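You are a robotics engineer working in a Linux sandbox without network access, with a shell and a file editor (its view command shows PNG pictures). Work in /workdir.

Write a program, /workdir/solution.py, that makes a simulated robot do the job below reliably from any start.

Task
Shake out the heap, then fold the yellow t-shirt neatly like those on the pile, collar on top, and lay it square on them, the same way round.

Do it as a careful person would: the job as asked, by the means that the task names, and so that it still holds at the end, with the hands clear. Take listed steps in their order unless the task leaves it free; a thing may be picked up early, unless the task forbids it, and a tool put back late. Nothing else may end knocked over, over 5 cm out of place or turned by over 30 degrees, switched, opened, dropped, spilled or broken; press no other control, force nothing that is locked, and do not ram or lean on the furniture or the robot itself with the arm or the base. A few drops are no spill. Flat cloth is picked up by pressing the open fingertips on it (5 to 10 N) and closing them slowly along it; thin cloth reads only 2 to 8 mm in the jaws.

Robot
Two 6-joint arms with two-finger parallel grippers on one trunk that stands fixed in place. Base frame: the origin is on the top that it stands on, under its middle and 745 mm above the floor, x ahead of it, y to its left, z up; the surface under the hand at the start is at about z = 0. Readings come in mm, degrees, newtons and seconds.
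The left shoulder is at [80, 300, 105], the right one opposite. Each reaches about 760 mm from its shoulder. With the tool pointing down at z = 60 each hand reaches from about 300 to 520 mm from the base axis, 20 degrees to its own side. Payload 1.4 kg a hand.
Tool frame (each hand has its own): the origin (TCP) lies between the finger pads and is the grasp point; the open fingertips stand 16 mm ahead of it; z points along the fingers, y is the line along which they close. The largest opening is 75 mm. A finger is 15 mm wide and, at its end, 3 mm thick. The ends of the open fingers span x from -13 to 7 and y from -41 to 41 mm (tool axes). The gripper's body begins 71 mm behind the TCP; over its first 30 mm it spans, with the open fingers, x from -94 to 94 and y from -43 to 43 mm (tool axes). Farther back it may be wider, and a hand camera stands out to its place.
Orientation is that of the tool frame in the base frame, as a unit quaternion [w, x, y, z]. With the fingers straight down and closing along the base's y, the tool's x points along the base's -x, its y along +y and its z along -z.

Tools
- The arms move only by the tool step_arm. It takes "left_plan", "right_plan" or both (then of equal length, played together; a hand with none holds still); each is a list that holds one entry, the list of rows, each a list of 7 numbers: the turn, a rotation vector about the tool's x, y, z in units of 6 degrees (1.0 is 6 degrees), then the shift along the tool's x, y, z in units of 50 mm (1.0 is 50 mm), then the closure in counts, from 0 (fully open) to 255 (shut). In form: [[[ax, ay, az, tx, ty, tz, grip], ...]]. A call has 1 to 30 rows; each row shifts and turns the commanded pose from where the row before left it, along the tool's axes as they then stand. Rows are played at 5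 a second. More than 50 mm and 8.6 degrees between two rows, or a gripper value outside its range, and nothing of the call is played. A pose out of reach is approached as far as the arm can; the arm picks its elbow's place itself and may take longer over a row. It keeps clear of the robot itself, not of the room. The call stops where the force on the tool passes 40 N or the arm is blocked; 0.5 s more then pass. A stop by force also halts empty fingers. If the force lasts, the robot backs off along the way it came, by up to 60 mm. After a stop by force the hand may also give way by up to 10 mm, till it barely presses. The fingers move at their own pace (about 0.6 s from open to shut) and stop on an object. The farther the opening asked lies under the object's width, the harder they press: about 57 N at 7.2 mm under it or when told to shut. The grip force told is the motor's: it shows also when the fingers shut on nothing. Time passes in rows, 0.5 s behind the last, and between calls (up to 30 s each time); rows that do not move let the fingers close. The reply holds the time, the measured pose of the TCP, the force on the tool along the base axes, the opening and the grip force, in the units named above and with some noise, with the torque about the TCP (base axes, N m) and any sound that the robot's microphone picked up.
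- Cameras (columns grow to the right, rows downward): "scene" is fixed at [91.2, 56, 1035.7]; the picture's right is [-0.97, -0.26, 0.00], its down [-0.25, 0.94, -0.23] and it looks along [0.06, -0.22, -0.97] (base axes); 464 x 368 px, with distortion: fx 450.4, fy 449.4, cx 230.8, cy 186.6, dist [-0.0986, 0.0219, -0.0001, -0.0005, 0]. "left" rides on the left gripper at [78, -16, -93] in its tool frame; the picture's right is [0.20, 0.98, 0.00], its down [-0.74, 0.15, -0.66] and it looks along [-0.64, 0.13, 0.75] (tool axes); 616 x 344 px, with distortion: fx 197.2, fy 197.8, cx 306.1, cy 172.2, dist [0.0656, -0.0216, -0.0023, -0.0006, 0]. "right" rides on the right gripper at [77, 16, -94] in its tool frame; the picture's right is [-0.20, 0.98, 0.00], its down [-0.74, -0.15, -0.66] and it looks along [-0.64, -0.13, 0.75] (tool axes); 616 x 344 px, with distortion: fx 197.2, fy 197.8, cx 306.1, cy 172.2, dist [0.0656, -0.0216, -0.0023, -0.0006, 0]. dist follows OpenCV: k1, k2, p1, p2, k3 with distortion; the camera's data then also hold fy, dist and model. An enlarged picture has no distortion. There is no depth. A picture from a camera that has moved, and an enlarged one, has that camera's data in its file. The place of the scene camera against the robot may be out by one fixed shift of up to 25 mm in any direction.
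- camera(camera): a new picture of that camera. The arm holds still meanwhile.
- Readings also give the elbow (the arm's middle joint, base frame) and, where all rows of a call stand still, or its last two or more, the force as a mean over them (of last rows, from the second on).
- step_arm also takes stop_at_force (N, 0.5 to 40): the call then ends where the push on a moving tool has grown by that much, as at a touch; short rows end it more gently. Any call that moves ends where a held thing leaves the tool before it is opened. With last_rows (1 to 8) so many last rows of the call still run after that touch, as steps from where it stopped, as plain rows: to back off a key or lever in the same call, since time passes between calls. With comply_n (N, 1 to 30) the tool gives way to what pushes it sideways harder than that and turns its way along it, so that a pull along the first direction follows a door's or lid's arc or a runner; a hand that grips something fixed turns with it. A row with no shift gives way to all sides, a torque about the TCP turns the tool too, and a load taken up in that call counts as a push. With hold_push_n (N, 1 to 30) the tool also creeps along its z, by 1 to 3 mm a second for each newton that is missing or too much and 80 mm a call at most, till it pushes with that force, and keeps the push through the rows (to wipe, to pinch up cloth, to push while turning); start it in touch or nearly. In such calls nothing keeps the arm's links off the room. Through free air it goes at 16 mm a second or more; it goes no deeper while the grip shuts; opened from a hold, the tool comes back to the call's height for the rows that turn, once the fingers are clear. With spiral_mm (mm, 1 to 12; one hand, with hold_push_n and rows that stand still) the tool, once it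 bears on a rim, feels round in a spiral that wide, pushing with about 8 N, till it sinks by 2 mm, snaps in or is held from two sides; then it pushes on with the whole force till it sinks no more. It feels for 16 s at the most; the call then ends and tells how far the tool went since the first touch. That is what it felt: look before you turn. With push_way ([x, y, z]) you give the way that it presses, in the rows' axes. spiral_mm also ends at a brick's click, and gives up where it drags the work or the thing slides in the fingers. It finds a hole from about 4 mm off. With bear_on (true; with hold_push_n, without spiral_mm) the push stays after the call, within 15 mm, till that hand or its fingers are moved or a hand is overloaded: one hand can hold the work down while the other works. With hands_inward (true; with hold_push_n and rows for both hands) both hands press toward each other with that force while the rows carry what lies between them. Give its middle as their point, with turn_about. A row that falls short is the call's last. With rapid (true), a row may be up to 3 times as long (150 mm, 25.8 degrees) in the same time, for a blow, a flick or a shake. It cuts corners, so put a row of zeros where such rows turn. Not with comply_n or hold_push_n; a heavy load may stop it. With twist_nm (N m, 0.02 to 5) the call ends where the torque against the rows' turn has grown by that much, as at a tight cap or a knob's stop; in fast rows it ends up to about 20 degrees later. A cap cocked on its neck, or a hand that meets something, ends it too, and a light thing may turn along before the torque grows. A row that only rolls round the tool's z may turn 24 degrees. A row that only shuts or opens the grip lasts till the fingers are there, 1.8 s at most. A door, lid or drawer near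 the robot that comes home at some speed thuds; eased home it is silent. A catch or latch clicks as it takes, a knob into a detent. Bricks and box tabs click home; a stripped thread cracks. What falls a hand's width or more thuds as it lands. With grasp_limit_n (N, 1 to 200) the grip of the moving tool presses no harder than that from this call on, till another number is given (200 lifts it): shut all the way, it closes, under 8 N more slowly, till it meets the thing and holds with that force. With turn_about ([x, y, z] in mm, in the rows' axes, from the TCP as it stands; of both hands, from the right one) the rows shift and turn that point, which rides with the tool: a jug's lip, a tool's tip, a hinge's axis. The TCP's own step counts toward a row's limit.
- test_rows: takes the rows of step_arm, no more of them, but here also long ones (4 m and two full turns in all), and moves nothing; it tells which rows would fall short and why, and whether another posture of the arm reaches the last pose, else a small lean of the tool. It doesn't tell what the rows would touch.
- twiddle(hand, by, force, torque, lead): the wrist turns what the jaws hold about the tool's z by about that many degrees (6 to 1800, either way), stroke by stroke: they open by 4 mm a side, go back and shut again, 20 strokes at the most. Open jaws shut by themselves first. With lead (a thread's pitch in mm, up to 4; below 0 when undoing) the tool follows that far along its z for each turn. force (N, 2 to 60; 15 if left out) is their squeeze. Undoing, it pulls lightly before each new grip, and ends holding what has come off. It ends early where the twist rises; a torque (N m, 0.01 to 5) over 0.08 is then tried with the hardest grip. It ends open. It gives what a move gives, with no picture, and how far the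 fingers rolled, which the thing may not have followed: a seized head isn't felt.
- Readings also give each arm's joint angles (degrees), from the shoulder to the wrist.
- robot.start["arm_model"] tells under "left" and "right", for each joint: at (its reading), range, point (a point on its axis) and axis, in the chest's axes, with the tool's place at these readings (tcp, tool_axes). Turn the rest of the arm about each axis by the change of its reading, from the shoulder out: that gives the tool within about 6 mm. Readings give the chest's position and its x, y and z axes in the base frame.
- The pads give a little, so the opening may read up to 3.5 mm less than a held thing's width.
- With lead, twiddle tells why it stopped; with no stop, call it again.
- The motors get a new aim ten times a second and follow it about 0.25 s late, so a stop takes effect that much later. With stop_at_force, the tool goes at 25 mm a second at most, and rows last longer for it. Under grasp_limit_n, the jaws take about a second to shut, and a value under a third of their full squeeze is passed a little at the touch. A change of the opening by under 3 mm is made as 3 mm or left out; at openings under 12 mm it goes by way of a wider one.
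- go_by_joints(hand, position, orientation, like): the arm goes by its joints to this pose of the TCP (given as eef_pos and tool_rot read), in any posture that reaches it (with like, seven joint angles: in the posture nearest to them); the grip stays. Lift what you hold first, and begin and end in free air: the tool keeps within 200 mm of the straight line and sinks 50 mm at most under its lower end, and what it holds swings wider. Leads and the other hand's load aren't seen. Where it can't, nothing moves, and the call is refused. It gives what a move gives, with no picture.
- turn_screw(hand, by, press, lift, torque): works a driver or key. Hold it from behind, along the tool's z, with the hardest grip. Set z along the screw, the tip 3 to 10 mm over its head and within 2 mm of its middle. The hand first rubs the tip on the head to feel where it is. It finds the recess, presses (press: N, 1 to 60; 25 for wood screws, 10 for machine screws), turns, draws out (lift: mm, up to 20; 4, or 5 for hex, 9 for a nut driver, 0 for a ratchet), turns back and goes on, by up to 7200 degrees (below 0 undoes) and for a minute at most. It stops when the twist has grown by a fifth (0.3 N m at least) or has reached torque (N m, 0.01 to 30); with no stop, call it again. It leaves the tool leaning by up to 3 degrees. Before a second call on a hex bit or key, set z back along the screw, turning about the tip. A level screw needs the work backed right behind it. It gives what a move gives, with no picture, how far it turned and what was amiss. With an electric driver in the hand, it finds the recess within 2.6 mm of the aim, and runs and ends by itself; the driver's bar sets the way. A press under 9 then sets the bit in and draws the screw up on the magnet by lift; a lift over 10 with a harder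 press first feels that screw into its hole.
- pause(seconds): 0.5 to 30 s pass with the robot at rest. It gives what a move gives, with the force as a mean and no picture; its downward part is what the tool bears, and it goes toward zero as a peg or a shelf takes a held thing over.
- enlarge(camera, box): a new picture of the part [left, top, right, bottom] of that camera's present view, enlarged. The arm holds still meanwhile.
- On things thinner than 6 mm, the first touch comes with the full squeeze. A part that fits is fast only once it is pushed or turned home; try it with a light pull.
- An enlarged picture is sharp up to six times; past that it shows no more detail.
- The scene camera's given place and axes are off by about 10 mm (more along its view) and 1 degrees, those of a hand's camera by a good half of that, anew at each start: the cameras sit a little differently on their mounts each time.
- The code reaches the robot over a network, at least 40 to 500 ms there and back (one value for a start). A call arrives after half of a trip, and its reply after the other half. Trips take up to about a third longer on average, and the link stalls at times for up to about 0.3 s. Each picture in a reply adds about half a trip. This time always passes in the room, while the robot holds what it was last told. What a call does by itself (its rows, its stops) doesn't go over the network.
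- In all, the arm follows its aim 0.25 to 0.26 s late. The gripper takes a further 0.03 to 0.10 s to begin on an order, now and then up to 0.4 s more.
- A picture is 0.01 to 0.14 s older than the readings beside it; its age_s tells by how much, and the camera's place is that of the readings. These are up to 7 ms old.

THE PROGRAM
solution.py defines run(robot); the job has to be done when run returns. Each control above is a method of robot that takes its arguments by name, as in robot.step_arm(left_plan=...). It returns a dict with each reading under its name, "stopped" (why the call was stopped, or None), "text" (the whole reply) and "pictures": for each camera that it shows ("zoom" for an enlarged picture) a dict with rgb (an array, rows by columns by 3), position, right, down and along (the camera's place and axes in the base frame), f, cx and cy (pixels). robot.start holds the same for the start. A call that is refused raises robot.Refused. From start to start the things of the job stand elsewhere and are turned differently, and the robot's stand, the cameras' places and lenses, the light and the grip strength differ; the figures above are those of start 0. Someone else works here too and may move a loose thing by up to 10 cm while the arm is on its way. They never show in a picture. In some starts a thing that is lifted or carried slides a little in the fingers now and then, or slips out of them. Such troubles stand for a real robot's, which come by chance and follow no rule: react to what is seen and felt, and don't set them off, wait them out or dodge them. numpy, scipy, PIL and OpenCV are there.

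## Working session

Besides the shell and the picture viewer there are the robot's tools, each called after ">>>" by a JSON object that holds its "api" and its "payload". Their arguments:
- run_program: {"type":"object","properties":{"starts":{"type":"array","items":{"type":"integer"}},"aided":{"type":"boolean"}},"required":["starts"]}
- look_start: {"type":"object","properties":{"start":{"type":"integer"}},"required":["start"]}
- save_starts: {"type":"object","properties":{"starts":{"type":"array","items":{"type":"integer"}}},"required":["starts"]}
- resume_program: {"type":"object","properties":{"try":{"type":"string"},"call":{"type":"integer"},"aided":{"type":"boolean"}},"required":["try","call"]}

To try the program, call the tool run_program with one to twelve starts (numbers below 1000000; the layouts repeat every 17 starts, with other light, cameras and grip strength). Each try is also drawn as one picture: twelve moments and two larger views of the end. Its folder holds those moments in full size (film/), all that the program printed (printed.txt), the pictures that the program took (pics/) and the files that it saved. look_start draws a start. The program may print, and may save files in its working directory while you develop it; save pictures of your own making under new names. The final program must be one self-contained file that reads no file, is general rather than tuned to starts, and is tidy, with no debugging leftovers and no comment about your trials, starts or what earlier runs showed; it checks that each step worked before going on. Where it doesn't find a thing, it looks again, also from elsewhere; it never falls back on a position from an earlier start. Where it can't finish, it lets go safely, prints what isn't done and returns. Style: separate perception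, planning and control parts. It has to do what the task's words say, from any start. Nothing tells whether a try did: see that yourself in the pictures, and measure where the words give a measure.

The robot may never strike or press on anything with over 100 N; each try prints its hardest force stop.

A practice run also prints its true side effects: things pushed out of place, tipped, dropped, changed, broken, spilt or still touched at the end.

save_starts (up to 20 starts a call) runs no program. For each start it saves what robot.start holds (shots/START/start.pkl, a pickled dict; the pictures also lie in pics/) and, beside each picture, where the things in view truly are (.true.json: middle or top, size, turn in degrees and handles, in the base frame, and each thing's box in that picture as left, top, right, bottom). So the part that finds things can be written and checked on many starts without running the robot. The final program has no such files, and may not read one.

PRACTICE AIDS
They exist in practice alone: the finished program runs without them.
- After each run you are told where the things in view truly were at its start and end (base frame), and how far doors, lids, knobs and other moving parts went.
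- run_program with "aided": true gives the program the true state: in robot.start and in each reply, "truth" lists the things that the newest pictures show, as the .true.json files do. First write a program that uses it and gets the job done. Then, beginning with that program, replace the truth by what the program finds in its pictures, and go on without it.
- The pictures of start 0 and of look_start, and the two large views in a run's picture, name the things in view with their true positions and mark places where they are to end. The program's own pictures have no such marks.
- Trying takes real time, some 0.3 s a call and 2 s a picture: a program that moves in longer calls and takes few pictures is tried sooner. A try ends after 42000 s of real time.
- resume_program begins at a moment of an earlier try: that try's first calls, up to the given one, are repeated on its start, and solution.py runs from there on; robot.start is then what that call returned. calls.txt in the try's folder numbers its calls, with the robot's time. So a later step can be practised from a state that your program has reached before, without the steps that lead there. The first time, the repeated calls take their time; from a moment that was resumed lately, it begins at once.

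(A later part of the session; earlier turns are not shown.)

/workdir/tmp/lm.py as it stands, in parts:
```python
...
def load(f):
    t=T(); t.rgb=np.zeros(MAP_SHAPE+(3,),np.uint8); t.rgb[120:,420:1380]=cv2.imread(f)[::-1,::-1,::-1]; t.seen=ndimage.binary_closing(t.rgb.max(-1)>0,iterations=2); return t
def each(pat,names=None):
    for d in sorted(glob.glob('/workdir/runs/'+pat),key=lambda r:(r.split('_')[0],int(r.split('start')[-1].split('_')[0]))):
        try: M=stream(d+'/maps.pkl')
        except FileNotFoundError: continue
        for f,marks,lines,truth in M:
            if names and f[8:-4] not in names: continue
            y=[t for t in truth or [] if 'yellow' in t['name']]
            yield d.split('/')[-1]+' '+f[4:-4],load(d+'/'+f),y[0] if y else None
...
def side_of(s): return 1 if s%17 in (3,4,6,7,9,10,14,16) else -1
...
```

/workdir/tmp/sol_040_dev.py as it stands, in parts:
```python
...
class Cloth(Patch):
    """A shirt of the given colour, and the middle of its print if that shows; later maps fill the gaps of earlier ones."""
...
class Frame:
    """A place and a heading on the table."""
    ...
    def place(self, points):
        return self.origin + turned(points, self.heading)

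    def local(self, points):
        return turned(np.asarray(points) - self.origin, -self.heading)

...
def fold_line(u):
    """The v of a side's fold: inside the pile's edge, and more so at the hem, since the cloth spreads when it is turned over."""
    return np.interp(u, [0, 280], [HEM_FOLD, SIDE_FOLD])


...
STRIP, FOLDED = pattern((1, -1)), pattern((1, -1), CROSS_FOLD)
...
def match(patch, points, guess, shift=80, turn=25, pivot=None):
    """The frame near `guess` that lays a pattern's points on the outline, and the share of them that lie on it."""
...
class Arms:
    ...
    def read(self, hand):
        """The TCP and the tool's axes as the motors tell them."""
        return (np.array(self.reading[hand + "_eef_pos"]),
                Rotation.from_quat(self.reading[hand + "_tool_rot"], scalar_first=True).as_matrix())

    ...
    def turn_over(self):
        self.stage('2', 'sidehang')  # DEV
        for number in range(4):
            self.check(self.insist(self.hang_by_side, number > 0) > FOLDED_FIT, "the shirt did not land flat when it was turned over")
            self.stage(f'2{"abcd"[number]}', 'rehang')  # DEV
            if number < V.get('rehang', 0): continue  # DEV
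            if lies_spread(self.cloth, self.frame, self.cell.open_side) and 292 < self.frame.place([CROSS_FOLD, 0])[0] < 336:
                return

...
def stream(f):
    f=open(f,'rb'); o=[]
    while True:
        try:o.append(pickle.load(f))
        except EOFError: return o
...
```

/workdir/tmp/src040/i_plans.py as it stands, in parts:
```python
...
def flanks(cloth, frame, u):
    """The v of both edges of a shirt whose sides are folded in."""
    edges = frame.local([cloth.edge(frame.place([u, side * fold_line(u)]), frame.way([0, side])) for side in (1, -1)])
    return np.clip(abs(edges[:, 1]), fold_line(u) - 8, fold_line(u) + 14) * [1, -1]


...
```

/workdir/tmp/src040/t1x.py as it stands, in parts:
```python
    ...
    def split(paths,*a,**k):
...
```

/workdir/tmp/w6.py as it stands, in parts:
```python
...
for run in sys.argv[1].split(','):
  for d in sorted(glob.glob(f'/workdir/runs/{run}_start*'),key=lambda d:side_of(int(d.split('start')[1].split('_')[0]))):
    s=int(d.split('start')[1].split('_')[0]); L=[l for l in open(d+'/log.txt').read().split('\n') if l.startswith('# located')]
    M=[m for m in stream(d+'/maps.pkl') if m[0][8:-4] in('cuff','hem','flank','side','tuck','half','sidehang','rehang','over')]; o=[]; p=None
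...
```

View /workdir/tmp/a.png

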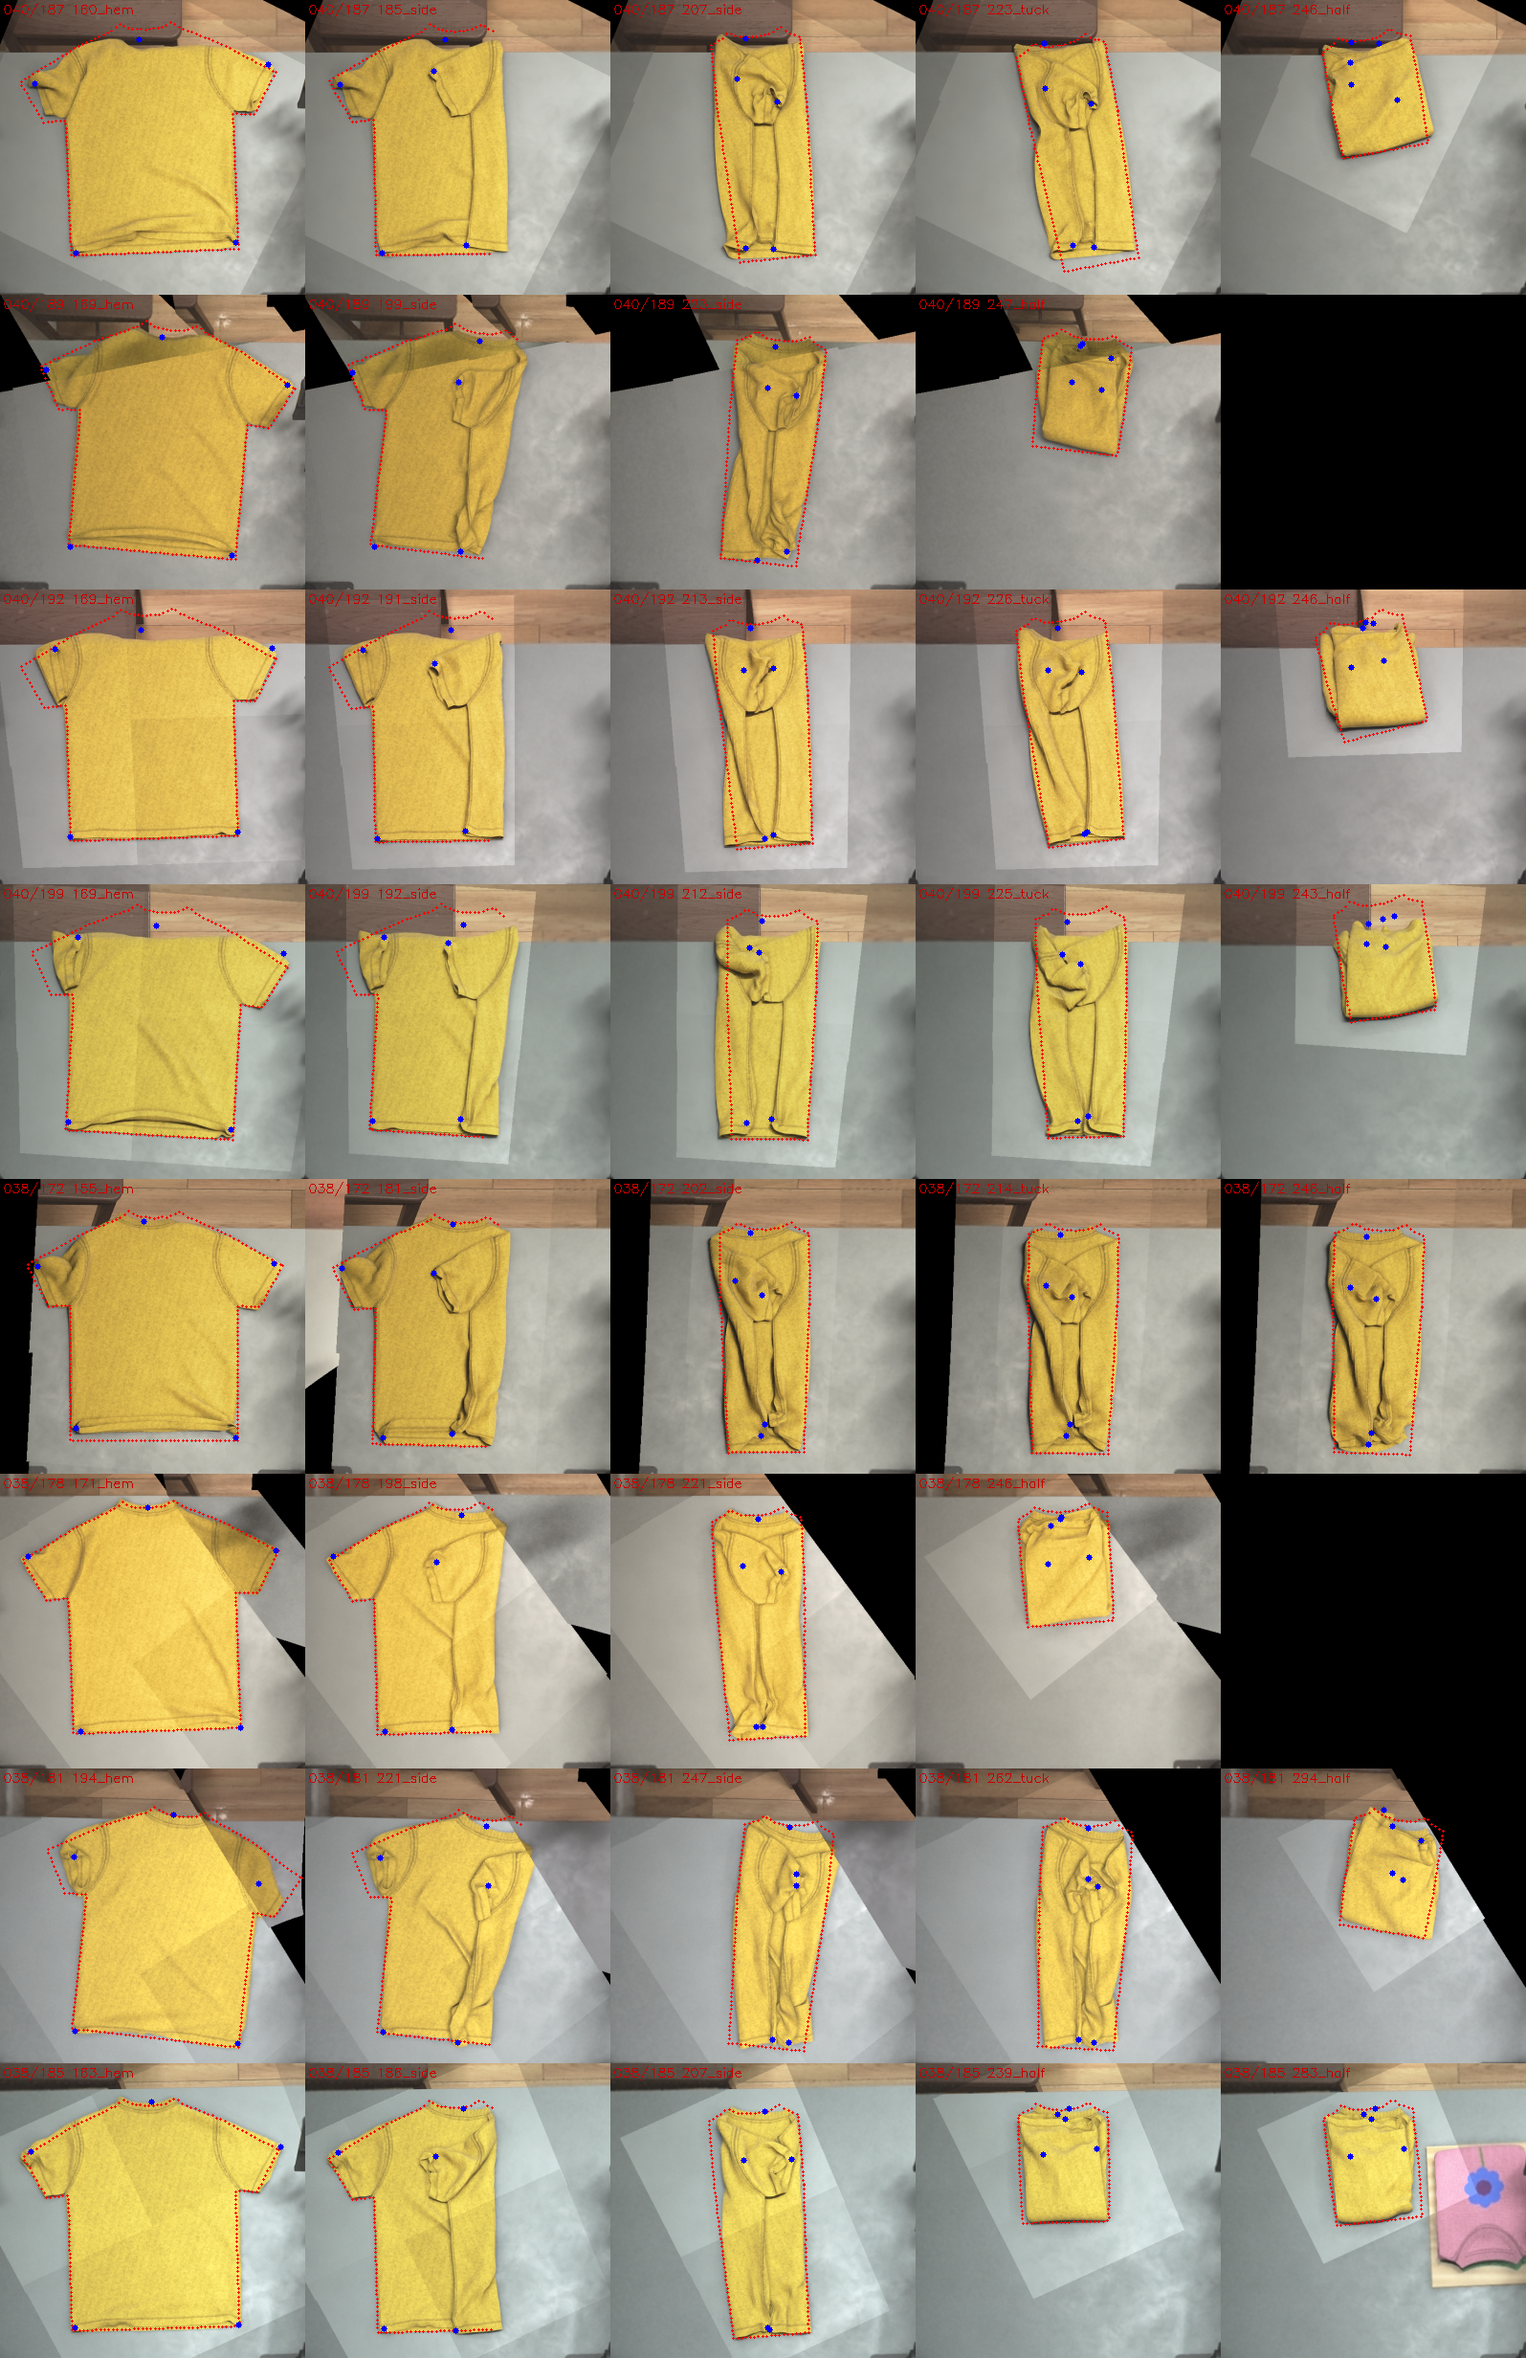

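```bash
cd /workdir/tmp; cat > x1.py <<'EOF'
# variants of the frame fit: v of the true neck, heading change
from lm import *
import i_plans as P
def centred(cloth, frame, u):
    for _ in range(2):
        slope, offset = np.polyfit(u, [P.flanks(cloth, frame, at).mean() for at in u], 1)
        frame = Frame(frame.place([0, offset]), frame.heading + np.degrees(slope))
    return frame
def near(shape,guess,x=520): return shape[guess.place(shape)[:,0]<x]
def fit(v,c,shape,g,sh,tn):
    pts=near(shape,g) if v in 'BC' else shape
    F,f=match(c,pts,g,sh,tn)
    if v in 'CD': F=centred(c,F,np.linspace(30 if shape is STRIP else 245,365,9))
    return F,f
res={}
for run in sys.argv[1].split(','):
  for d in sorted(glob.glob(f'/workdir/runs/{run}_start*'),key=lambda d:side_of(int(d.split('start')[1].split('_')[0]))):
    s=int(d.split('start')[1].split('_')[0]); L=[l for l in open(d+'/log.txt').read().split('\n') if l.startswith('# located')]
    M=[m for m in stream(d+'/maps.pkl') if m[0][8:-4] in('cuff','hem','flank','side','tuck','half','sidehang','rehang','over')]
    if len(L)!=len(M): continue
    Fs=[Frame(np.array(l[l.index('[')+1:l.index(']')].split(),float),float(l.split(']')[1].split()[0])) for l in L]
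    ks=[k for k,m in enumerate(M) if m[0][8:-4]=='half' and np.ptp(Fs[k].local(m[2][0])[:,0])<300]
    if not ks: continue
    k=ks[0]; j=max(i for i in range(k) if M[i][0][8:-4]=='side'); N=lambda i:np.array([t for t in M[i][3] if 'yellow' in t['name']][0]['neck'][:2])
    cs,cp=Cloth([load(d+'/'+M[j][0])]),Cloth([load(d+'/'+M[k][0])]); o=''
    for v in 'ABCD':
        S,f1=fit(v,cs,STRIP,Fs[j-1],20,5); G,f2=fit(v,cp,FOLDED,S if j==k-1 else Fs[k-1],40,10); mid=P.flanks(cp,G,255).mean()
        (u,w)=S.local(cs.outline).T; ov=[(w*g-fold_line(u)).max() for g in(-1,1)]
        r=(*S.local(N(j)),S.heading-Fs[j-1].heading,G.local(N(k))[0],G.local(N(k))[1]-mid,G.heading-S.heading,*ov); res.setdefault((v,side_of(s)),[]).append(r)
        o+=' | %s %3.0f,%3.0f %+2.0f  %3.0f,%3.0f %+3.0f ov%3.0f%3.0f'%(v,*r)
    print(run,s,o)
for k,r in res.items(): print(k,np.mean(r,0),np.std(r,0))
EOF
python x1.py 029,037,038,040
```

```text
029 136  | A 418,-12 +2  424, -7  +2 ov 17  4 | B 417,-13 +2  421,-10  +2 ov 17  4 | C 417,-10 +2  422, -4  +1 ov 14  5 | D 418,-10 +2  424, -4  +1 ov 14  5
029 138  | A 417, 14 +5  420, 15  +3 ov 14 19 | B 417, 15 +5  419, 12  +4 ov 13 19 | C 417, 15 +3  419, 16  +4 ov 13 12 | D 417, 15 +3  420, 16  +4 ov 13 12
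029 137  | A 425, -6 +1  427, -9  +2 ov 11  9 | B 423, -8 +2  422,  1  -1 ov 14  9 | C 423, -7 +1  423, -9  +2 ov 13  8 | D 425, -7 +1  427,-10  +3 ov 13  8
029 149  | A 422,-26 +2  417,-23  +6 ov 26  8 | B 422,-25 +2  416,-21  +5 ov 26  8 | C 422,-21 +1  415,-29  +9 ov 22  9 | D 422,-21 +1  417,-28  +9 ov 22  9
029 141  | A 428, -5 +3  438,  9  +3 ov 21 14 | B 426, -9 +3  436, -0  +4 ov 24 14 | C 426, -7 +3  436, -0  +5 ov 23 12 | D 428, -8 +3  439, -1  +6 ov 23 12
029 143  | A 430, 25 +2  431, 13  +3 ov 10  5 | B 430, 25 +2  431, 13  +3 ov 10  5 | C 430, 29 +1  430, 26  -0 ov 10  6 | D 430, 29 +1  430, 26  -0 ov 10  6
029 150  | A 426, 21 -0  428, 17  -6 ov  9  7 | B 426, 21 -0  428, 17  -6 ov  9  7 | C 426, 22 -0  429,  9  -3 ov  8  8 | D 426, 22 -0  429,  9  -3 ov  8  8
029 139  | A 421, 12 +0  423,  4  -0 ov 13  6 | B 421, 12 +0  423,  4  -0 ov 13  6 | C 421, 14 -0  423,  4  +1 ov 12  7 | D 421, 14 -0  423,  4  +1 ov 12  7
029 146  | A 426, 24 +2  430, 22  -3 ov  6  2 | B 426, 24 +2  430, 22  -3 ov  6  2 | C 426, 26 +2  430, 25  -4 ov  6  2 | D 426, 26 +2  430, 25  -4 ov  6  2
029 140  | A 412, 29 -0  420,  9  +6 ov  5 15 | B 412, 29 -0  420,  9  +6 ov  5 15 | C 412, 26 -0  418, 22  -1 ov  7 13 | D 412, 26 -0  418, 22  -1 ov  7 13
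029 145  | A 418,  6 +2  417,  9  -2 ov 14  5 | B 418,  6 +2  417,  9  -2 ov 14  5 | C 418,  5 +2  418,  3  -0 ov 12  6 | D 418,  5 +2  418,  3  -0 ov 12  6
029 142  | A 422,-15 +2  425,-30  +5 ov 10  5 | B 422,-15 +2  425,-30  +5 ov 10  5 | C 422,-14 +1  424,-37  +9 ov 10  6 | D 422,-14 +1  424,-37  +9 ov 10  6
037 158  | A 424,-10 +5  428, -6  -5 ov 24  1 | B 406,-11 +5  425, -3  -6 ov 24  2 | C 405,-14 +7  425, -6  -7 ov 18  4 | D 424,-16 +7  428, -6  -8 ov 14  4
037 153  | A 414,-29 +1  405,-34  +4 ov  4  3 | B 410,-32 +1  402,-32  +3 ov  7  2 | C 410,-31 +1  401,-36  +5 ov  6  3 | D 413,-31 +1  405,-37  +5 ov  6  3
037 154  | A 425,  5 +2  428,  2  -0 ov  6  4 | B 401,  4 +2  426,  1  -0 ov  6  6 | C 401,  5 +2  426,  2  -1 ov  6  7 | D 425,  5 +2  428,  2  -1 ov  6  5
037 165  | A 432, -7 +5  428, -7  +5 ov 22  9 | B 421, -8 +5  423, -4  +3 ov 23 10 | C 422, -3 +4  423,  2  +2 ov 19 11 | D 432, -4 +4  428,  3  +2 ov 20 10
037 157  | A 412, -9 +1  418, -1  -6 ov 14  5 | B 412, -9 +1  418, -1  -6 ov 14  5 | C 412,-11 +2  418, -1  -6 ov 12  7 | D 412,-11 +2  418, -1  -6 ov 12  7
037 159  | A 426, -2 +3  419,-14  +1 ov  9  2 | B 426, -2 +3  419,-14  +1 ov  9  2 | C 426, -2 +3  420, -3  -2 ov  8  3 | D 426, -2 +3  420, -3  -2 ov  8  3
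037 167  | A 410,-11 +2  412, -7  -1 ov  5  3 | B 410,-11 +2  412, -7  -1 ov  5  3 | C 410,-11 +2  413, -4  -2 ov  5  3 | D 410,-11 +2  413, -4  -2 ov  5  3
037 169  | A 419, -3 +2  420, -6  -2 ov 19  3 | B 419, -3 +2  420, -6  -2 ov 19  3 | C 419, -5 +3  420, -3  -4 ov 16  4 | D 419, -5 +3  420, -3  -4 ov 16  4
037 162  | A 415,  6 -0  410, -8  -4 ov 15  2 | B 415,  6 -0  410, -8  -4 ov 15  2 | C 415,  3 +1  410, -3  -7 ov 12  2 | D 415,  3 +1  410, -3  -7 ov 12  2
037 160  | A 429, -6 +4  425, -3  -1 ov 15  9 | B 429, -6 +4  425, -3  -1 ov 15  9 | C 429, -7 +4  425,-11  +2 ov 13  7 | D 429, -7 +4  425,-11  +2 ov 13  7
037 163  | A 424, -0 +3  427,  1  -1 ov  9  1 | B 424, -0 +3  427,  1  -1 ov  9  1 | C 424, -1 +4  427, -2  -0 ov  8  2 | D 424, -1 +4  427, -2  -0 ov  8  2
037 156  | A 416, -5 +3  409,  0  -4 ov  9  6 | B 416, -5 +3  409,  0  -4 ov  9  6 | C 416, -4 +3  413, -1  -3 ov  8  6 | D 416, -4 +3  413, -1  -3 ov  8  6
038 178  | A 417, -4 +1  413,  3  +2 ov  6  2 | B 417, -8 +2  406, -2  +2 ov  9  2 | C 417, -7 +2  407,  3  +1 ov  8  2 | D 417, -7 +2  412,  3  +1 ov  8  2
038 185  | A 425,-22 +3  425,-11  -3 ov  4  0 | B 425,-24 +3  423,-10  -4 ov  4  0 | C 425,-19 +2  423,-13  -2 ov  5  1 | D 425,-18 +2  425,-13  -2 ov  5  1
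038 172  | A 417, 26 +2  424, 13 +10 ov  5 19 | B 417, 27 +2  424, 18  +9 ov  5 20 | C 417, 24 +2  425,  7 +12 ov  5 18 | D 417, 24 +2  425,  7 +12 ov  5 18
038 181  | A 419, -0 +0  411, 17  -3 ov 16  6 | B 413, -1 +1  410, 15  -3 ov 17  6 | C 413,  1 +0  412,  5  +1 ov 15  8 | D 419,  1 +0  412,  5  +1 ov 15  7
038 177  | A 428,  3 +2  435, 10  -4 ov 16  3 | B 428,  3 +2  435, 10  -4 ov 16  3 | C 428,  3 +2  435, 15  -5 ov 15  4 | D 428,  3 +2  435, 15  -5 ov 15  4
038 184  | A 422, -7 -0  416,  0  +0 ov -1 -1 | B 422, -7 -0  416,  0  +0 ov -1 -1 | C 422, -7 -0  416, -0  +0 ov -1 -1 | D 422, -7 -0  416, -0  +0 ov -1 -1
038 179  | A 419,  2 +2  413, 11  +1 ov  9  1 | B 419,  2 +2  413, 11  +1 ov  9  1 | C 419, -2 +3  413, 15  -1 ov  8  1 | D 419, -2 +3  413, 15  -1 ov  8  1
038 186  | A 409,  6 +1  413,  7  -1 ov  8  1 | B 409,  6 +1  413,  7  -1 ov  8  1 | C 409,  4 +2  413,  6  -0 ov 10  2 | D 409,  4 +2  413,  6  -0 ov 10  2
038 174  | A 415,  0 +1  418,  6  -1 ov  6  1 | B 415,  0 +1  418,  6  -1 ov  6  1 | C 415,  1 +1  418, 12  -3 ov  6  1 | D 415,  1 +1  418, 12  -3 ov  6  1
038 176  | A 427,-10 +1  427,-11  -2 ov  7  1 | B 427,-10 +1  427,-11  -2 ov  7  1 | C 427,-11 +1  427,-12  -2 ov  6  1 | D 427,-11 +1  427,-12  -2 ov  6  1
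038 173  | A 417,-11 +2  414,  0  -5 ov  5  3 | B 417,-11 +2  414,  0  -5 ov  5  3 | C 417,-11 +2  414, -6  -3 ov  5  3 | D 417,-11 +2  414, -6  -3 ov  5  3
040 187  | A 421, 18 +5  424, 31  +5 ov  5 27 | B 419, 15 +5  422, 26  +6 ov  8 28 | C 418, 19 +3  422, 28  +7 ov 12 16 | D 420, 18 +3  425, 28  +8 ov 12 16
040 189  | A 411, 12 +1  413, 11  -0 ov  4  6 | B 402, 14 +0  405, 16  -3 ov  2  8 | C 402, 15 +0  407,  7  +2 ov  1  9 | D 411, 15 +0  414,  6  +3 ov  1  9
040 199  | A 414, 20 +3  390, 19  +9 ov  7 28 | B 413,  6 +1  387, 21 +11 ov 28 10 | C 413, 13 +1  387, 21 +10 ov 18 16 | D 413, 12 +2  389, 21  +9 ov 15 18
040 192  | A 416, 14 +4  411, -8 +10 ov  3 23 | B 413, 15 +3  399,  7  +2 ov  3 23 | C 413, 15 +3  399,  3  +5 ov  7 17 | D 415, 15 +2  411,  2  +8 ov  7 17
040 203  | A 409, -4 +1  410, -3  -2 ov  2  3 | B 409, -4 +1  410, -3  -2 ov  2  3 | C 409, -4 +1  410, -4  -2 ov  2  3 | D 409, -4 +1  410, -4  -2 ov  2  3
040 193  | A 428,-17 -0  426,-19  -4 ov 13  2 | B 428,-17 -0  426,-19  -4 ov 13  2 | C 427,-19 +0  426,-20  -4 ov 12  2 | D 427,-19 +0  426,-20  -4 ov 12  2
040 190  | A 415,  3 -0  412,  2  +3 ov  6  4 | B 415,  3 -0  412,  2  +3 ov  6  4 | C 415,  2 +0  411,  5  +2 ov  6  5 | D 415,  2 +0  411,  5  +2 ov  6  5
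040 191  | A 411,-12 +0  412,-11  -4 ov  7  3 | B 411,-12 +0  412,-11  -4 ov  7  3 | C 411,-13 +1  411,-13  -3 ov  6  4 | D 411,-13 +1  411,-13  -3 ov  6  4
040 197  | A 419, -4 +1  419, -0  -5 ov  6  2 | B 419, -4 +1  419, -0  -5 ov  6  2 | C 418, -5 +1  419, -0  -5 ov  6  3 | D 418, -5 +1  419, -0  -5 ov  6  3
040 194  | A 417, -1 +1  412,  8  -3 ov  4  3 | B 417, -1 +1  412,  8  -3 ov  4  3 | C 417, -2 +2  412,  4  -2 ov  3  3 | D 417, -2 +2  412,  4  -2 ov  3  3
040 196  | A 417, -5 +1  412,  3  -4 ov  7  3 | B 417, -5 +1  412,  3  -4 ov  7  3 | C 417, -6 +2  412,  2  -4 ov  6  4 | D 417, -6 +2  412,  2  -4 ov  6  4
('A', -1) [420.3  -0.8   2.6 419.2   0.8   2.9  11.6  10.8] [ 5.5 16.   1.5 11.  15.9  4.4  7.7  8.9]
('B', -1) [415.4  -2.5   2.7 415.8   2.2   2.   13.5  10.1] [ 7.3 16.   1.6 11.9 14.9  4.4  8.6  7.8]
('C', -1) [415.4  -0.8   2.3 415.9  -0.3   3.4  12.1   9.2] [ 7.4 15.2  1.4 11.9 15.5  4.5  6.3  5.2]
('D', -1) [420.2  -1.    2.4 419.3  -0.5   3.5  11.8   9.1] [ 5.6 15.4  1.6 11.1 15.5  4.6  6.1  5.5]
('A', 1) [419.3   0.5   1.4 419.1   0.4  -1.6   8.9   3.6] [ 6.3 11.8  1.2  7.2 10.8  3.1  4.5  2.9]
('B', 1) [419.3   0.5   1.4 419.1   0.4  -1.6   8.9   3.6] [ 6.3 11.8  1.2  7.2 10.8  3.1  4.5  2.9]
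('C', 1) [419.3   0.    1.6 419.2   0.9  -2.    8.2   4. ] [ 6.3 12.3  1.2  6.9 12.9  3.   3.8  2.7]
('D', 1) [419.3   0.    1.6 419.2   0.9  -2.    8.2   4. ] [ 6.3 12.3  1.2  6.9 12.9  3.   3.8  2.7]
```

```bash
cd /workdir/runs; for r in 037 038 040; do for d in ${r}_start*; do s=${d##*start}; echo -n "$d($((s%17))): "; grep -E "^# (opened|located hem)" $d/log.txt | grep -B1 "located hem" | grep -v '^--' | awk '/opened/{printf "op%s ",$3} /located/{gsub(/[\[\]]/," "); printf "x%d; ",$4}'; echo; done; done; for s in 187 196; do echo == $s; awk '/margins/{f=1} f' 040_start$s/log.txt | grep -v "camera\|enlarge" | cut -c1-230 | tail -n +2 | grep -v "^ \|^Trace" | head -60; done
```

```text
037_start153(0): op34 x159; x160; op48 x433; op48 x433; op48 x434; 
037_start154(1): op34 x147; x144; 
037_start156(3): op34 x158; x156; op34 x162; 
037_start157(4): op48 x169; op48 x121; op34 x155; op20 x160; op48 x72; op48 x130; op48 x130; op34 x142; 
037_start158(5): op20 x148; x147; op8 x168; op8 x166; op20 x153; 
037_start159(6): op48 x141; x139; 
037_start160(7): op34 x148; x146; op48 x137; op34 x539; 
037_start162(9): op8 x152; x150; op48 x155; op34 x158; op48 x116; op34 x135; op34 x152; 
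037_start163(10): op34 x145; x141; op34 x138; op48 x571; op34 x595; op8 x591; op48 x123; op48 x143; 
037_start165(12): op20 x138; x138; op8 x168; 
037_start167(14): op34 x145; op20 x537; op20 x118; 
037_start169(16): op48 x153; op20 x159; op20 x162; op8 x157; op48 x96; op48 x102; 
038_start172(2): op8 x153; x151; 
038_start173(3): op20 x156; x157; 
038_start174(4): op20 x155; x155; 
038_start176(6): op20 x161; x159; 
038_start177(7): op20 x146; x146; 
038_start178(8): op20 x162; x161; 
038_start179(9): op8 x150; x149; 
038_start180(10): op8 x159; x158; 
038_start181(11): op48 x135; x133; op34 x137; 
038_start184(14): op8 x154; x152; 
038_start185(15): op48 x144; x145; 
038_start186(16): op20 x151; x150; 
040_start187(0): op34 x170; x169; 
040_start188(1): 
040_start189(2): op34 x160; x160; 
040_start190(3): op48 x152; x149; 
040_start191(4): op20 x161; x160; 
040_start192(5): op34 x175; x176; 
040_start193(6): op48 x167; x166; 
040_start194(7): op34 x166; x165; 
040_start196(9): op20 x175; x174; 
040_start197(10): op8 x172; x168; 
040_start199(12): op34 x171; x173; 
040_start203(16): op34 x173; x175; 
== 187
295 step_arm real=3249 t=471.9 right_plan=5 rapid=True | r [302.4, -217.6, 257.4] F=[1, 0, 2] gap=0.0
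297 step_arm real=3251 t=474.7 right_plan=6 left_plan=6 rapid=True | l [388.4, 326.3, 89.8] F=[-2, 1, 0] gap=55.2 | r [280.8, -503.7, 179.2] F=[-1, 0, 0] gap=0.0
298 step_arm real=3252 t=476.2 right_plan=3 left_plan=3 rapid=True | l [388.8, 326.3, 90.7] F=[-2, 1, 0] gap=55.2 | r [280.8, -503.8, 179.2] F=[-1, 1, 0] gap=0.0
302 step_arm real=3257 t=481.2 right_plan=7 rapid=True | r [340.5, -129.6, 95.9] F=[-1, 0, 2] gap=0.0
303 step_arm real=3267 t=482.7 right_plan=4 rapid=True | r [337.4, -152.0, 24.5] F=[0, 0, 1] gap=0.0 STOP stopped in row 4 (right hand): the force on the tool passed its limit at 54 N (the reading
304 step_arm real=3272 t=483.7 right_plan=1 | r [337.4, -151.5, 24.2] F=[2, 1, 4] gap=0.0
# down [ 342.  -162.     7.9] [2.3 1.4 3.9]
# part [ 342.  -162.     7.9] [2.3 1.4 3.9]
305 step_arm real=3279 t=485.6 right_plan=5 hold_push_n=9.0 | r [338.3, -160.4, 23.6] F=[1, 5, 8] gap=0.0
# part [ 342.5 -170.8    7.1] [1.  5.2 8.5]
306 step_arm real=3298 t=487.4 right_plan=5 hold_push_n=9.0 | r [323.6, -221.1, 24.0] F=[-1, -1, 2] gap=0.0
# part [ 324.9 -231.1    7.2] [-0.6 -0.8  1.6]
307 step_arm real=3316 t=489.3 right_plan=5 hold_push_n=9.0 | r [302.9, -286.0, 24.0] F=[2, 2, 0] gap=0.0
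# part [ 303.3 -295.7    7.6] [1.5 2.4 0.2]
308 step_arm real=3328 t=490.4 right_plan=1 hold_push_n=9.0 | r [300.4, -304.8, 22.5] F=[2, 5, 8] gap=0.0
# pushed [ 301.1 -314.8    6.4] [ 351.3 -275.1    0. ] [ 21.2   6.6 -31.9] [ 14.2   5.9 -23.3] [1.6 5.3 8.2]
310 step_arm real=3339 t=492.4 right_plan=3 | r [288.5, -258.5, 37.3] F=[-2, -1, 0] gap=0.0
311 step_arm real=3340 t=494.2 right_plan=5 | r [286.1, -263.5, 135.6] F=[0, 0, -2] gap=0.0
312 go_by_joints real=3341 t=495.3 hand=right position=[293.21225968911835, -281.1957924601173, 122.6385997120183] orientation=[0.004974623484681081, -0.1850837750293061, 0.9412532091826413, -0.2824210430287831] like=[28.4, 5.1, 0
313 step_arm real=3342 t=497.4 right_plan=6 left_plan=6 rapid=True | l [388.2, 327.5, 90.8] F=[-2, -1, -1] gap=55.2 | r [299.1, -477.9, 173.3] F=[-1, 0, 0] gap=0.0
317 step_arm real=3347 t=501.7 right_plan=5 rapid=True | r [280.8, -300.8, 351.3] F=[0, 0, 1] gap=0.0
# back [ 369.5 -375.7] -166 -> [ 387.7 -370.7] -153 0.92 [('t-s', 403.0, -373.0, 105.0), ('pin', 396.0, -366.0, 117.0), ('gre', 390.0, -372.0, 115.0), ('oar', 395.0, -372.0, 114.0)]
319 step_arm real=3350 t=505.3 right_plan=8 rapid=True | r [373.2, -205.7, 149.5] F=[-1, -1, 0] gap=0.0
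320 step_arm real=3351 t=507.0 right_plan=4 rapid=True | r [375.1, -205.5, 19.7] F=[0, 0, 1] gap=0.0
321 step_arm real=3352 t=508.0 right_plan=1 | r [374.7, -205.7, 18.1] F=[0, 1, 1] gap=0.0
322 step_arm real=3353 t=509.1 right_plan=1 | r [375.0, -205.6, 15.8] F=[2, 2, 5] gap=0.0
# down [ 377.5 -213.6   -2.4] [1.8 2.2 5.1]
# part [ 377.5 -213.6   -2.4] [1.8 2.2 5.1]
323 step_arm real=3354 t=510.9 right_plan=5 hold_push_n=5.0 | r [376.8, -210.1, 15.9] F=[-1, 7, 9] gap=0.2
# part [ 379.  -217.5   -2.6] [-0.9  7.2  8.8]
324 step_arm real=3364 t=512.8 right_plan=5 hold_push_n=5.0 | r [402.7, -285.4, 16.5] F=[-2, 2, 1] gap=0.0
# part [ 404.1 -293.2   -1.9] [-1.7  1.7  1.3]
325 step_arm real=3386 t=514.6 right_plan=5 hold_push_n=5.0 | r [420.2, -356.9, 18.9] F=[-4, 1, 0] gap=0.0
# part [ 420.6 -364.8    0.2] [-4.1  1.3 -0.4]
326 step_arm real=3395 t=515.7 right_plan=1 hold_push_n=6.632954428951654 | r [423.4, -371.9, 15.5] F=[-3, 3, 2] gap=0.0
# pushed [ 423.5 -379.8   -3.2] [ 426.5 -385.2    0. ] [ 14.6   5.9 -22.5] [ 14.6   6.  -23.2] [-3.3  3.   2.4]
328 step_arm real=3402 t=517.7 right_plan=3 | r [414.0, -331.7, 31.5] F=[2, -1, -1] gap=0.0
329 step_arm real=3404 t=519.6 right_plan=5 | r [412.8, -331.8, 131.4] F=[-1, -1, -2] gap=0.0
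330 go_by_joints real=3404 t=520.6 hand=right position=[413.3993541054475, -333.6321284549201, 130.24328247275898] orientation=[0.031128718547003994, -0.1269161614553923, 0.9698380484443677, -0.2057606634725659] like=[6.5, 22.7, 0
331 step_arm real=3406 t=523.2 right_plan=8 rapid=True | r [329.8, -403.0, 352.9] F=[0, 0, 2] gap=0.0
# back [ 392.1 -499.5] -165 -> [ 405.6 -488.2] -163 1.0 [('t-s', 418.0, -498.0, 103.0), ('pin', 413.0, -491.0, 107.0), ('gre', 403.0, -503.0, 105.0), ('oar', 410.0, -496.0, 104.0)]
333 step_arm real=3409 t=526.6 right_plan=8 rapid=True | r [410.7, -327.5, 150.0] F=[1, 1, 0] gap=0.0
334 step_arm real=3410 t=528.2 right_plan=4 rapid=True | r [413.5, -327.0, 19.9] F=[0, 0, 1] gap=0.0
335 step_arm real=3411 t=529.3 right_plan=1 | r [413.4, -326.6, 16.9] F=[0, 1, 1] gap=0.0
336 step_arm real=3412 t=530.4 right_plan=1 | r [412.8, -326.5, 15.4] F=[-2, 0, 5] gap=0.0
# down [ 413.4 -334.7   -3. ] [-2.3  0.4  4.7]
# part [ 413.4 -334.7   -3. ] [-2.3  0.4  4.7]
337 step_arm real=3413 t=532.2 right_plan=5 hold_push_n=5.0 | r [413.2, -330.0, 15.4] F=[-1, 8, 10] gap=0.2
# part [ 413.6 -337.5   -3.3] [-1.1  8.3  9.7]
338 step_arm real=3425 t=534.1 right_plan=5 hold_push_n=5.0 | r [417.7, -409.0, 18.4] F=[0, 1, 0] gap=0.0
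# part [ 417.8 -416.7   -0.3] [0.2 1.2 0.5]
339 step_arm real=3449 t=535.9 right_plan=5 hold_push_n=6.696145097634105 | r [409.7, -481.0, 18.2] F=[-1, 2, 1] gap=0.0
# part [ 409.3 -488.5   -0.7] [-1.4  1.8  0.8]
340 step_arm real=3463 t=537.2 right_plan=2 hold_push_n=6.295598815774165 | r [408.1, -508.4, 15.8] F=[-1, 9, 8] gap=0.2
# pushed [ 407.6 -515.6   -3.3] [ 408.6 -525.9    0. ] [ 14.3   6.1 -21.5] [ 14.4   6.  -23.2] [-0.9  8.6  8.5]
342 step_arm real=3470 t=539.2 right_plan=3 | r [398.7, -473.5, 30.3] F=[3, -1, 1] gap=0.0
343 step_arm real=3471 t=541.0 right_plan=5 | r [395.5, -472.5, 130.3] F=[0, 0, -2] gap=0.0
344 go_by_joints real=3472 t=542.1 hand=right position=[396.4346436574481, -474.24976093310005, 128.78514344553017] orientation=[0.030673786840909736, -0.12555707071682318, 0.9696566536574337, -0.20751027640027078] like=[-14.9, 18
345 step_arm real=3474 t=544.8 right_plan=9 rapid=True | r [348.2, -526.4, 352.4] F=[1, -1, 3] gap=0.0
# back [ 383.5 -637.6] -166 -> [ 408.5 -620.9] -164 1.0 [('t-s', 418.0, -629.0, 101.0), ('pin', 412.0, -622.0, 107.0), ('gre', 403.0, -634.0, 105.0), ('oar', 410.0, -628.0, 104.0)]
== 196
273 step_arm real=2845 t=441.4 left_plan=5 rapid=True | l [344.6, 227.5, 351.0] F=[-2, 0, -1] gap=0.0
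275 step_arm real=2847 t=444.1 left_plan=6 right_plan=6 rapid=True | l [295.7, 477.7, 171.1] F=[0, 0, 1] gap=0.0 | r [448.9, -299.3, 129.6] F=[-2, 1, -1] gap=52.9
276 step_arm real=2848 t=445.6 left_plan=3 right_plan=3 rapid=True | l [295.7, 477.7, 171.0] F=[0, -1, 0] gap=0.0 | r [445.9, -303.6, 130.1] F=[-2, 0, -1] gap=52.9
279 step_arm real=2854 t=451.5 right_plan=13 rapid=True | r [459.0, -0.6, 153.2] F=[-3, -1, -2] gap=0.0
280 step_arm real=2856 t=453.2 right_plan=4 rapid=True | r [460.6, 3.0, 19.2] F=[2, -1, 5] gap=0.0
# down [456.5   3.2  -2.2] [ 1.9 -1.3  4.9]
# part [456.5   3.2  -2.2] [ 1.9 -1.3  4.9]
281 step_arm real=2857 t=455.0 right_plan=5 hold_push_n=5.0 | r [458.8, 6.6, 18.4] F=[2, -9, 11] gap=0.0
# part [455.1   6.   -3.3] [ 2.1 -8.9 11.3]
282 step_arm real=2876 t=456.9 right_plan=5 hold_push_n=5.0 | r [430.6, 82.1, 21.9] F=[4, 2, 1] gap=0.0
# part [429.9  81.5  -0.8] [4.1 2.1 1.4]
283 step_arm real=2908 t=458.7 right_plan=5 hold_push_n=5.352349981778076 | r [395.0, 147.0, 24.0] F=[-2, -4, 1] gap=0.0
# part [397.7 145.9   0.5] [-2.1 -3.9  0.6]
284 step_arm real=2928 t=460.3 right_plan=3 hold_push_n=6.6235463239859325 | r [380.1, 183.2, 22.9] F=[4, -4, 9] gap=0.0
# pushed [385.2 181.3  -1. ] [375.1 186.2   1.5] [ 0.4 16.6 22.1] [ 1.2 15.5 24.3] [ 3.5 -3.6  8.6]
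286 step_arm real=2935 t=462.3 right_plan=3 | r [375.7, 146.9, 35.2] F=[2, 2, -1] gap=0.0
287 step_arm real=2937 t=464.1 right_plan=5 | r [376.0, 146.6, 139.3] F=[-4, -4, -2] gap=0.0
288 go_by_joints real=2937 t=465.2 hand=right position=[370.8874799373006, 141.15699181249485, 138.1144306728607] orientation=[0.14952771061568143, -0.049479190437154145, 0.9607132146195989, 0.2285243810340454] like=[49.9, 43.2, 0
289 step_arm real=2941 t=471.2 left_plan=24 right_plan=24 | l [295.5, 477.6, 170.3] F=[1, 1, 0] gap=0.0 | r [445.2, -277.4, 182.8] F=[1, 0, 2] gap=0.0
290 step_arm real=2943 t=472.8 left_plan=4 right_plan=4 | l [295.5, 477.7, 170.2] F=[0, 0, -1] gap=0.0 | r [453.5, -304.3, 132.5] F=[-3, 0, 0] gap=0.0
# back [350.  287.7] 1 -> [373.5 281.3] 3 0.99 [('t-s', 366.0, 287.0, 93.0), ('pin', 376.0, 285.0, -87.0), ('gre', 386.0, 291.0, -90.0), ('oar', 380.0, 292.0, -89.0)]
293 step_arm real=2948 t=477.3 left_plan=7 rapid=True | l [422.4, 134.8, 144.1] F=[-2, 2, -1] gap=0.0
294 step_arm real=2949 t=478.9 left_plan=4 rapid=True | l [418.5, 135.1, 16.5] F=[2, 0, 0] gap=0.0
295 step_arm real=2950 t=480.0 left_plan=1 | l [418.5, 135.8, 14.8] F=[-2, 0, 4] gap=0.0
# down [422.2 140.6   0.2] [-1.9  0.1  3.6]
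# part [422.2 140.6   0.2] [-1.9  0.1  3.6]
296 step_arm real=2951 t=481.9 left_plan=5 hold_push_n=5.0 | l [418.9, 139.4, 14.7] F=[-3, -4, 8] gap=0.0
# part [422.3 143.8  -0.4] [-3.1 -4.3  8. ]
297 step_arm real=2962 t=483.7 left_plan=5 hold_push_n=5.0 | l [397.8, 208.1, 18.5] F=[3, -3, 0] gap=0.0
# part [399.5 213.4   3.3] [ 3.  -2.8 -0.4]
298 step_arm real=2984 t=485.6 left_plan=5 hold_push_n=7.117316586552285 | l [368.3, 266.4, 21.5] F=[2, -2, 0] gap=0.0
# part [369.2 271.9   6.2] [ 2.1 -2.3  0.1]
299 step_arm real=3009 t=487.2 left_plan=4 hold_push_n=9.0 | l [346.8, 314.2, 16.2] F=[0, -1, 1] gap=0.0
# pushed [348.3 319.9   1.1] [345.  333.9   0. ] [ 2.7  0.9 21.5] [ 1.2 -0.5 24. ] [ 0.3 -1.1  1.2]
301 step_arm real=3034 t=489.2 left_plan=3 | l [342.5, 276.6, 36.9] F=[-3, 2, 0] gap=0.0
302 step_arm real=3035 t=491.1 left_plan=5 | l [342.8, 276.9, 136.0] F=[-2, 0, -1] gap=0.0
303 go_by_joints real=3036 t=492.1 hand=left position=[344.3969159773725, 282.864512612302, 122.81600961842287] orientation=[-0.003467802185225652, -0.026999001800845763, 0.979496963536821, 0.1996114392310961] like=[14.4, 17.0, 0.
304 step_arm real=3038 t=494.5 left_plan=7 rapid=True | l [326.2, 392.9, 288.9] F=[0, -1, 1] gap=0.0
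# back [299.9 435. ] 1 -> [343.9 418.5] 1 0.97 [('t-s', 331.0, 427.0, 92.0), ('pin', 341.0, 425.0, -89.0), ('gre', 351.0, 430.0, -92.0), ('oar', 345.0, 434.0, -91.0)]
306 step_arm real=3041 t=497.7 left_plan=7 rapid=True | l [397.8, 267.1, 146.4] F=[0, -1, 0] gap=0.0
307 step_arm real=3042 t=499.4 left_plan=4 rapid=True | l [398.3, 267.9, 16.4] F=[0, 0, 1] gap=0.0
308 step_arm real=3043 t=500.7 left_plan=1 | l [398.5, 268.7, 14.3] F=[3, -2, 3] gap=0.0
309 step_arm real=3044 t=501.7 left_plan=1 | l [398.5, 268.8, 13.8] F=[0, -2, 5] gap=0.0
# down [399.3 274.4  -1.3] [-0.2 -1.9  4.7]
# part [399.3 274.4  -1.3] [-0.2 -1.9  4.7]
310 step_arm real=3045 t=503.6 left_plan=5 hold_push_n=5.0 | l [398.6, 273.0, 14.3] F=[1, -6, 6] gap=0.0
# part [399.4 278.   -1.1] [ 1.4 -6.1  5.9]
311 step_arm real=3058 t=505.4 left_plan=5 hold_push_n=5.0 | l [377.6, 346.2, 18.5] F=[3, -3, -1] gap=0.0
# part [378.9 352.    3.6] [ 3.  -2.9 -1. ]
312 step_arm real=3084 t=507.3 left_plan=4 hold_push_n=8.92698249346543 | l [368.9, 368.6, 16.0] F=[-2, 0, 0] gap=0.0 STOP stopped in row 4 (left hand): the force on the tool passed its limit at 40 N (the readings
# pushed [370.9 373.    0.3] [352.8 413.9   0. ] [ 3.9  2.6 17. ] [ 1.8 -0.8 24. ] [-2.3  0.  -0.2]
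314 step_arm real=3092 t=509.3 left_plan=3 | l [371.7, 321.8, 31.7] F=[-1, 0, 0] gap=0.0
315 step_arm real=3094 t=511.1 left_plan=5 | l [369.8, 323.7, 132.2] F=[0, -1, -1] gap=0.0
316 go_by_joints real=3094 t=512.2 hand=left position=[369.9760396246628, 323.73039257721473, 134.08105108242887] orientation=[0.027821901924934906, -0.05016403373045485, 0.9887739985510188, 0.1379691678694882] like=[2.7, 16.0, 0.
317 step_arm real=3096 t=514.8 left_plan=8 rapid=True | l [255.9, 412.1, 352.0] F=[0, 0, -2] gap=0.0
# back [296.6 514.2] 2 -> [319.9 479.3] 5 0.78 [('t-s', 312.0, 486.0, 92.0), ('pin', 322.0, 485.0, -85.0), ('gre', 334.0, 493.0, -88.0), ('oar', 324.0, 497.0, -86.0)]
319 step_arm real=3100 t=518.8 left_plan=8 rapid=True | l [378.6, 331.7, 144.2] F=[-3, 1, -2] gap=0.0
320 step_arm real=3101 t=520.5 left_plan=4 rapid=True | l [379.5, 333.2, 16.5] F=[1, 1, 1] gap=0.0
321 step_arm real=3102 t=521.5 left_plan=1 | l [378.9, 333.2, 14.5] F=[0, -1, 3] gap=0.0
322 step_arm real=3103 t=522.6 left_plan=1 | l [378.9, 333.7, 14.2] F=[2, -2, 6] gap=0.0
```

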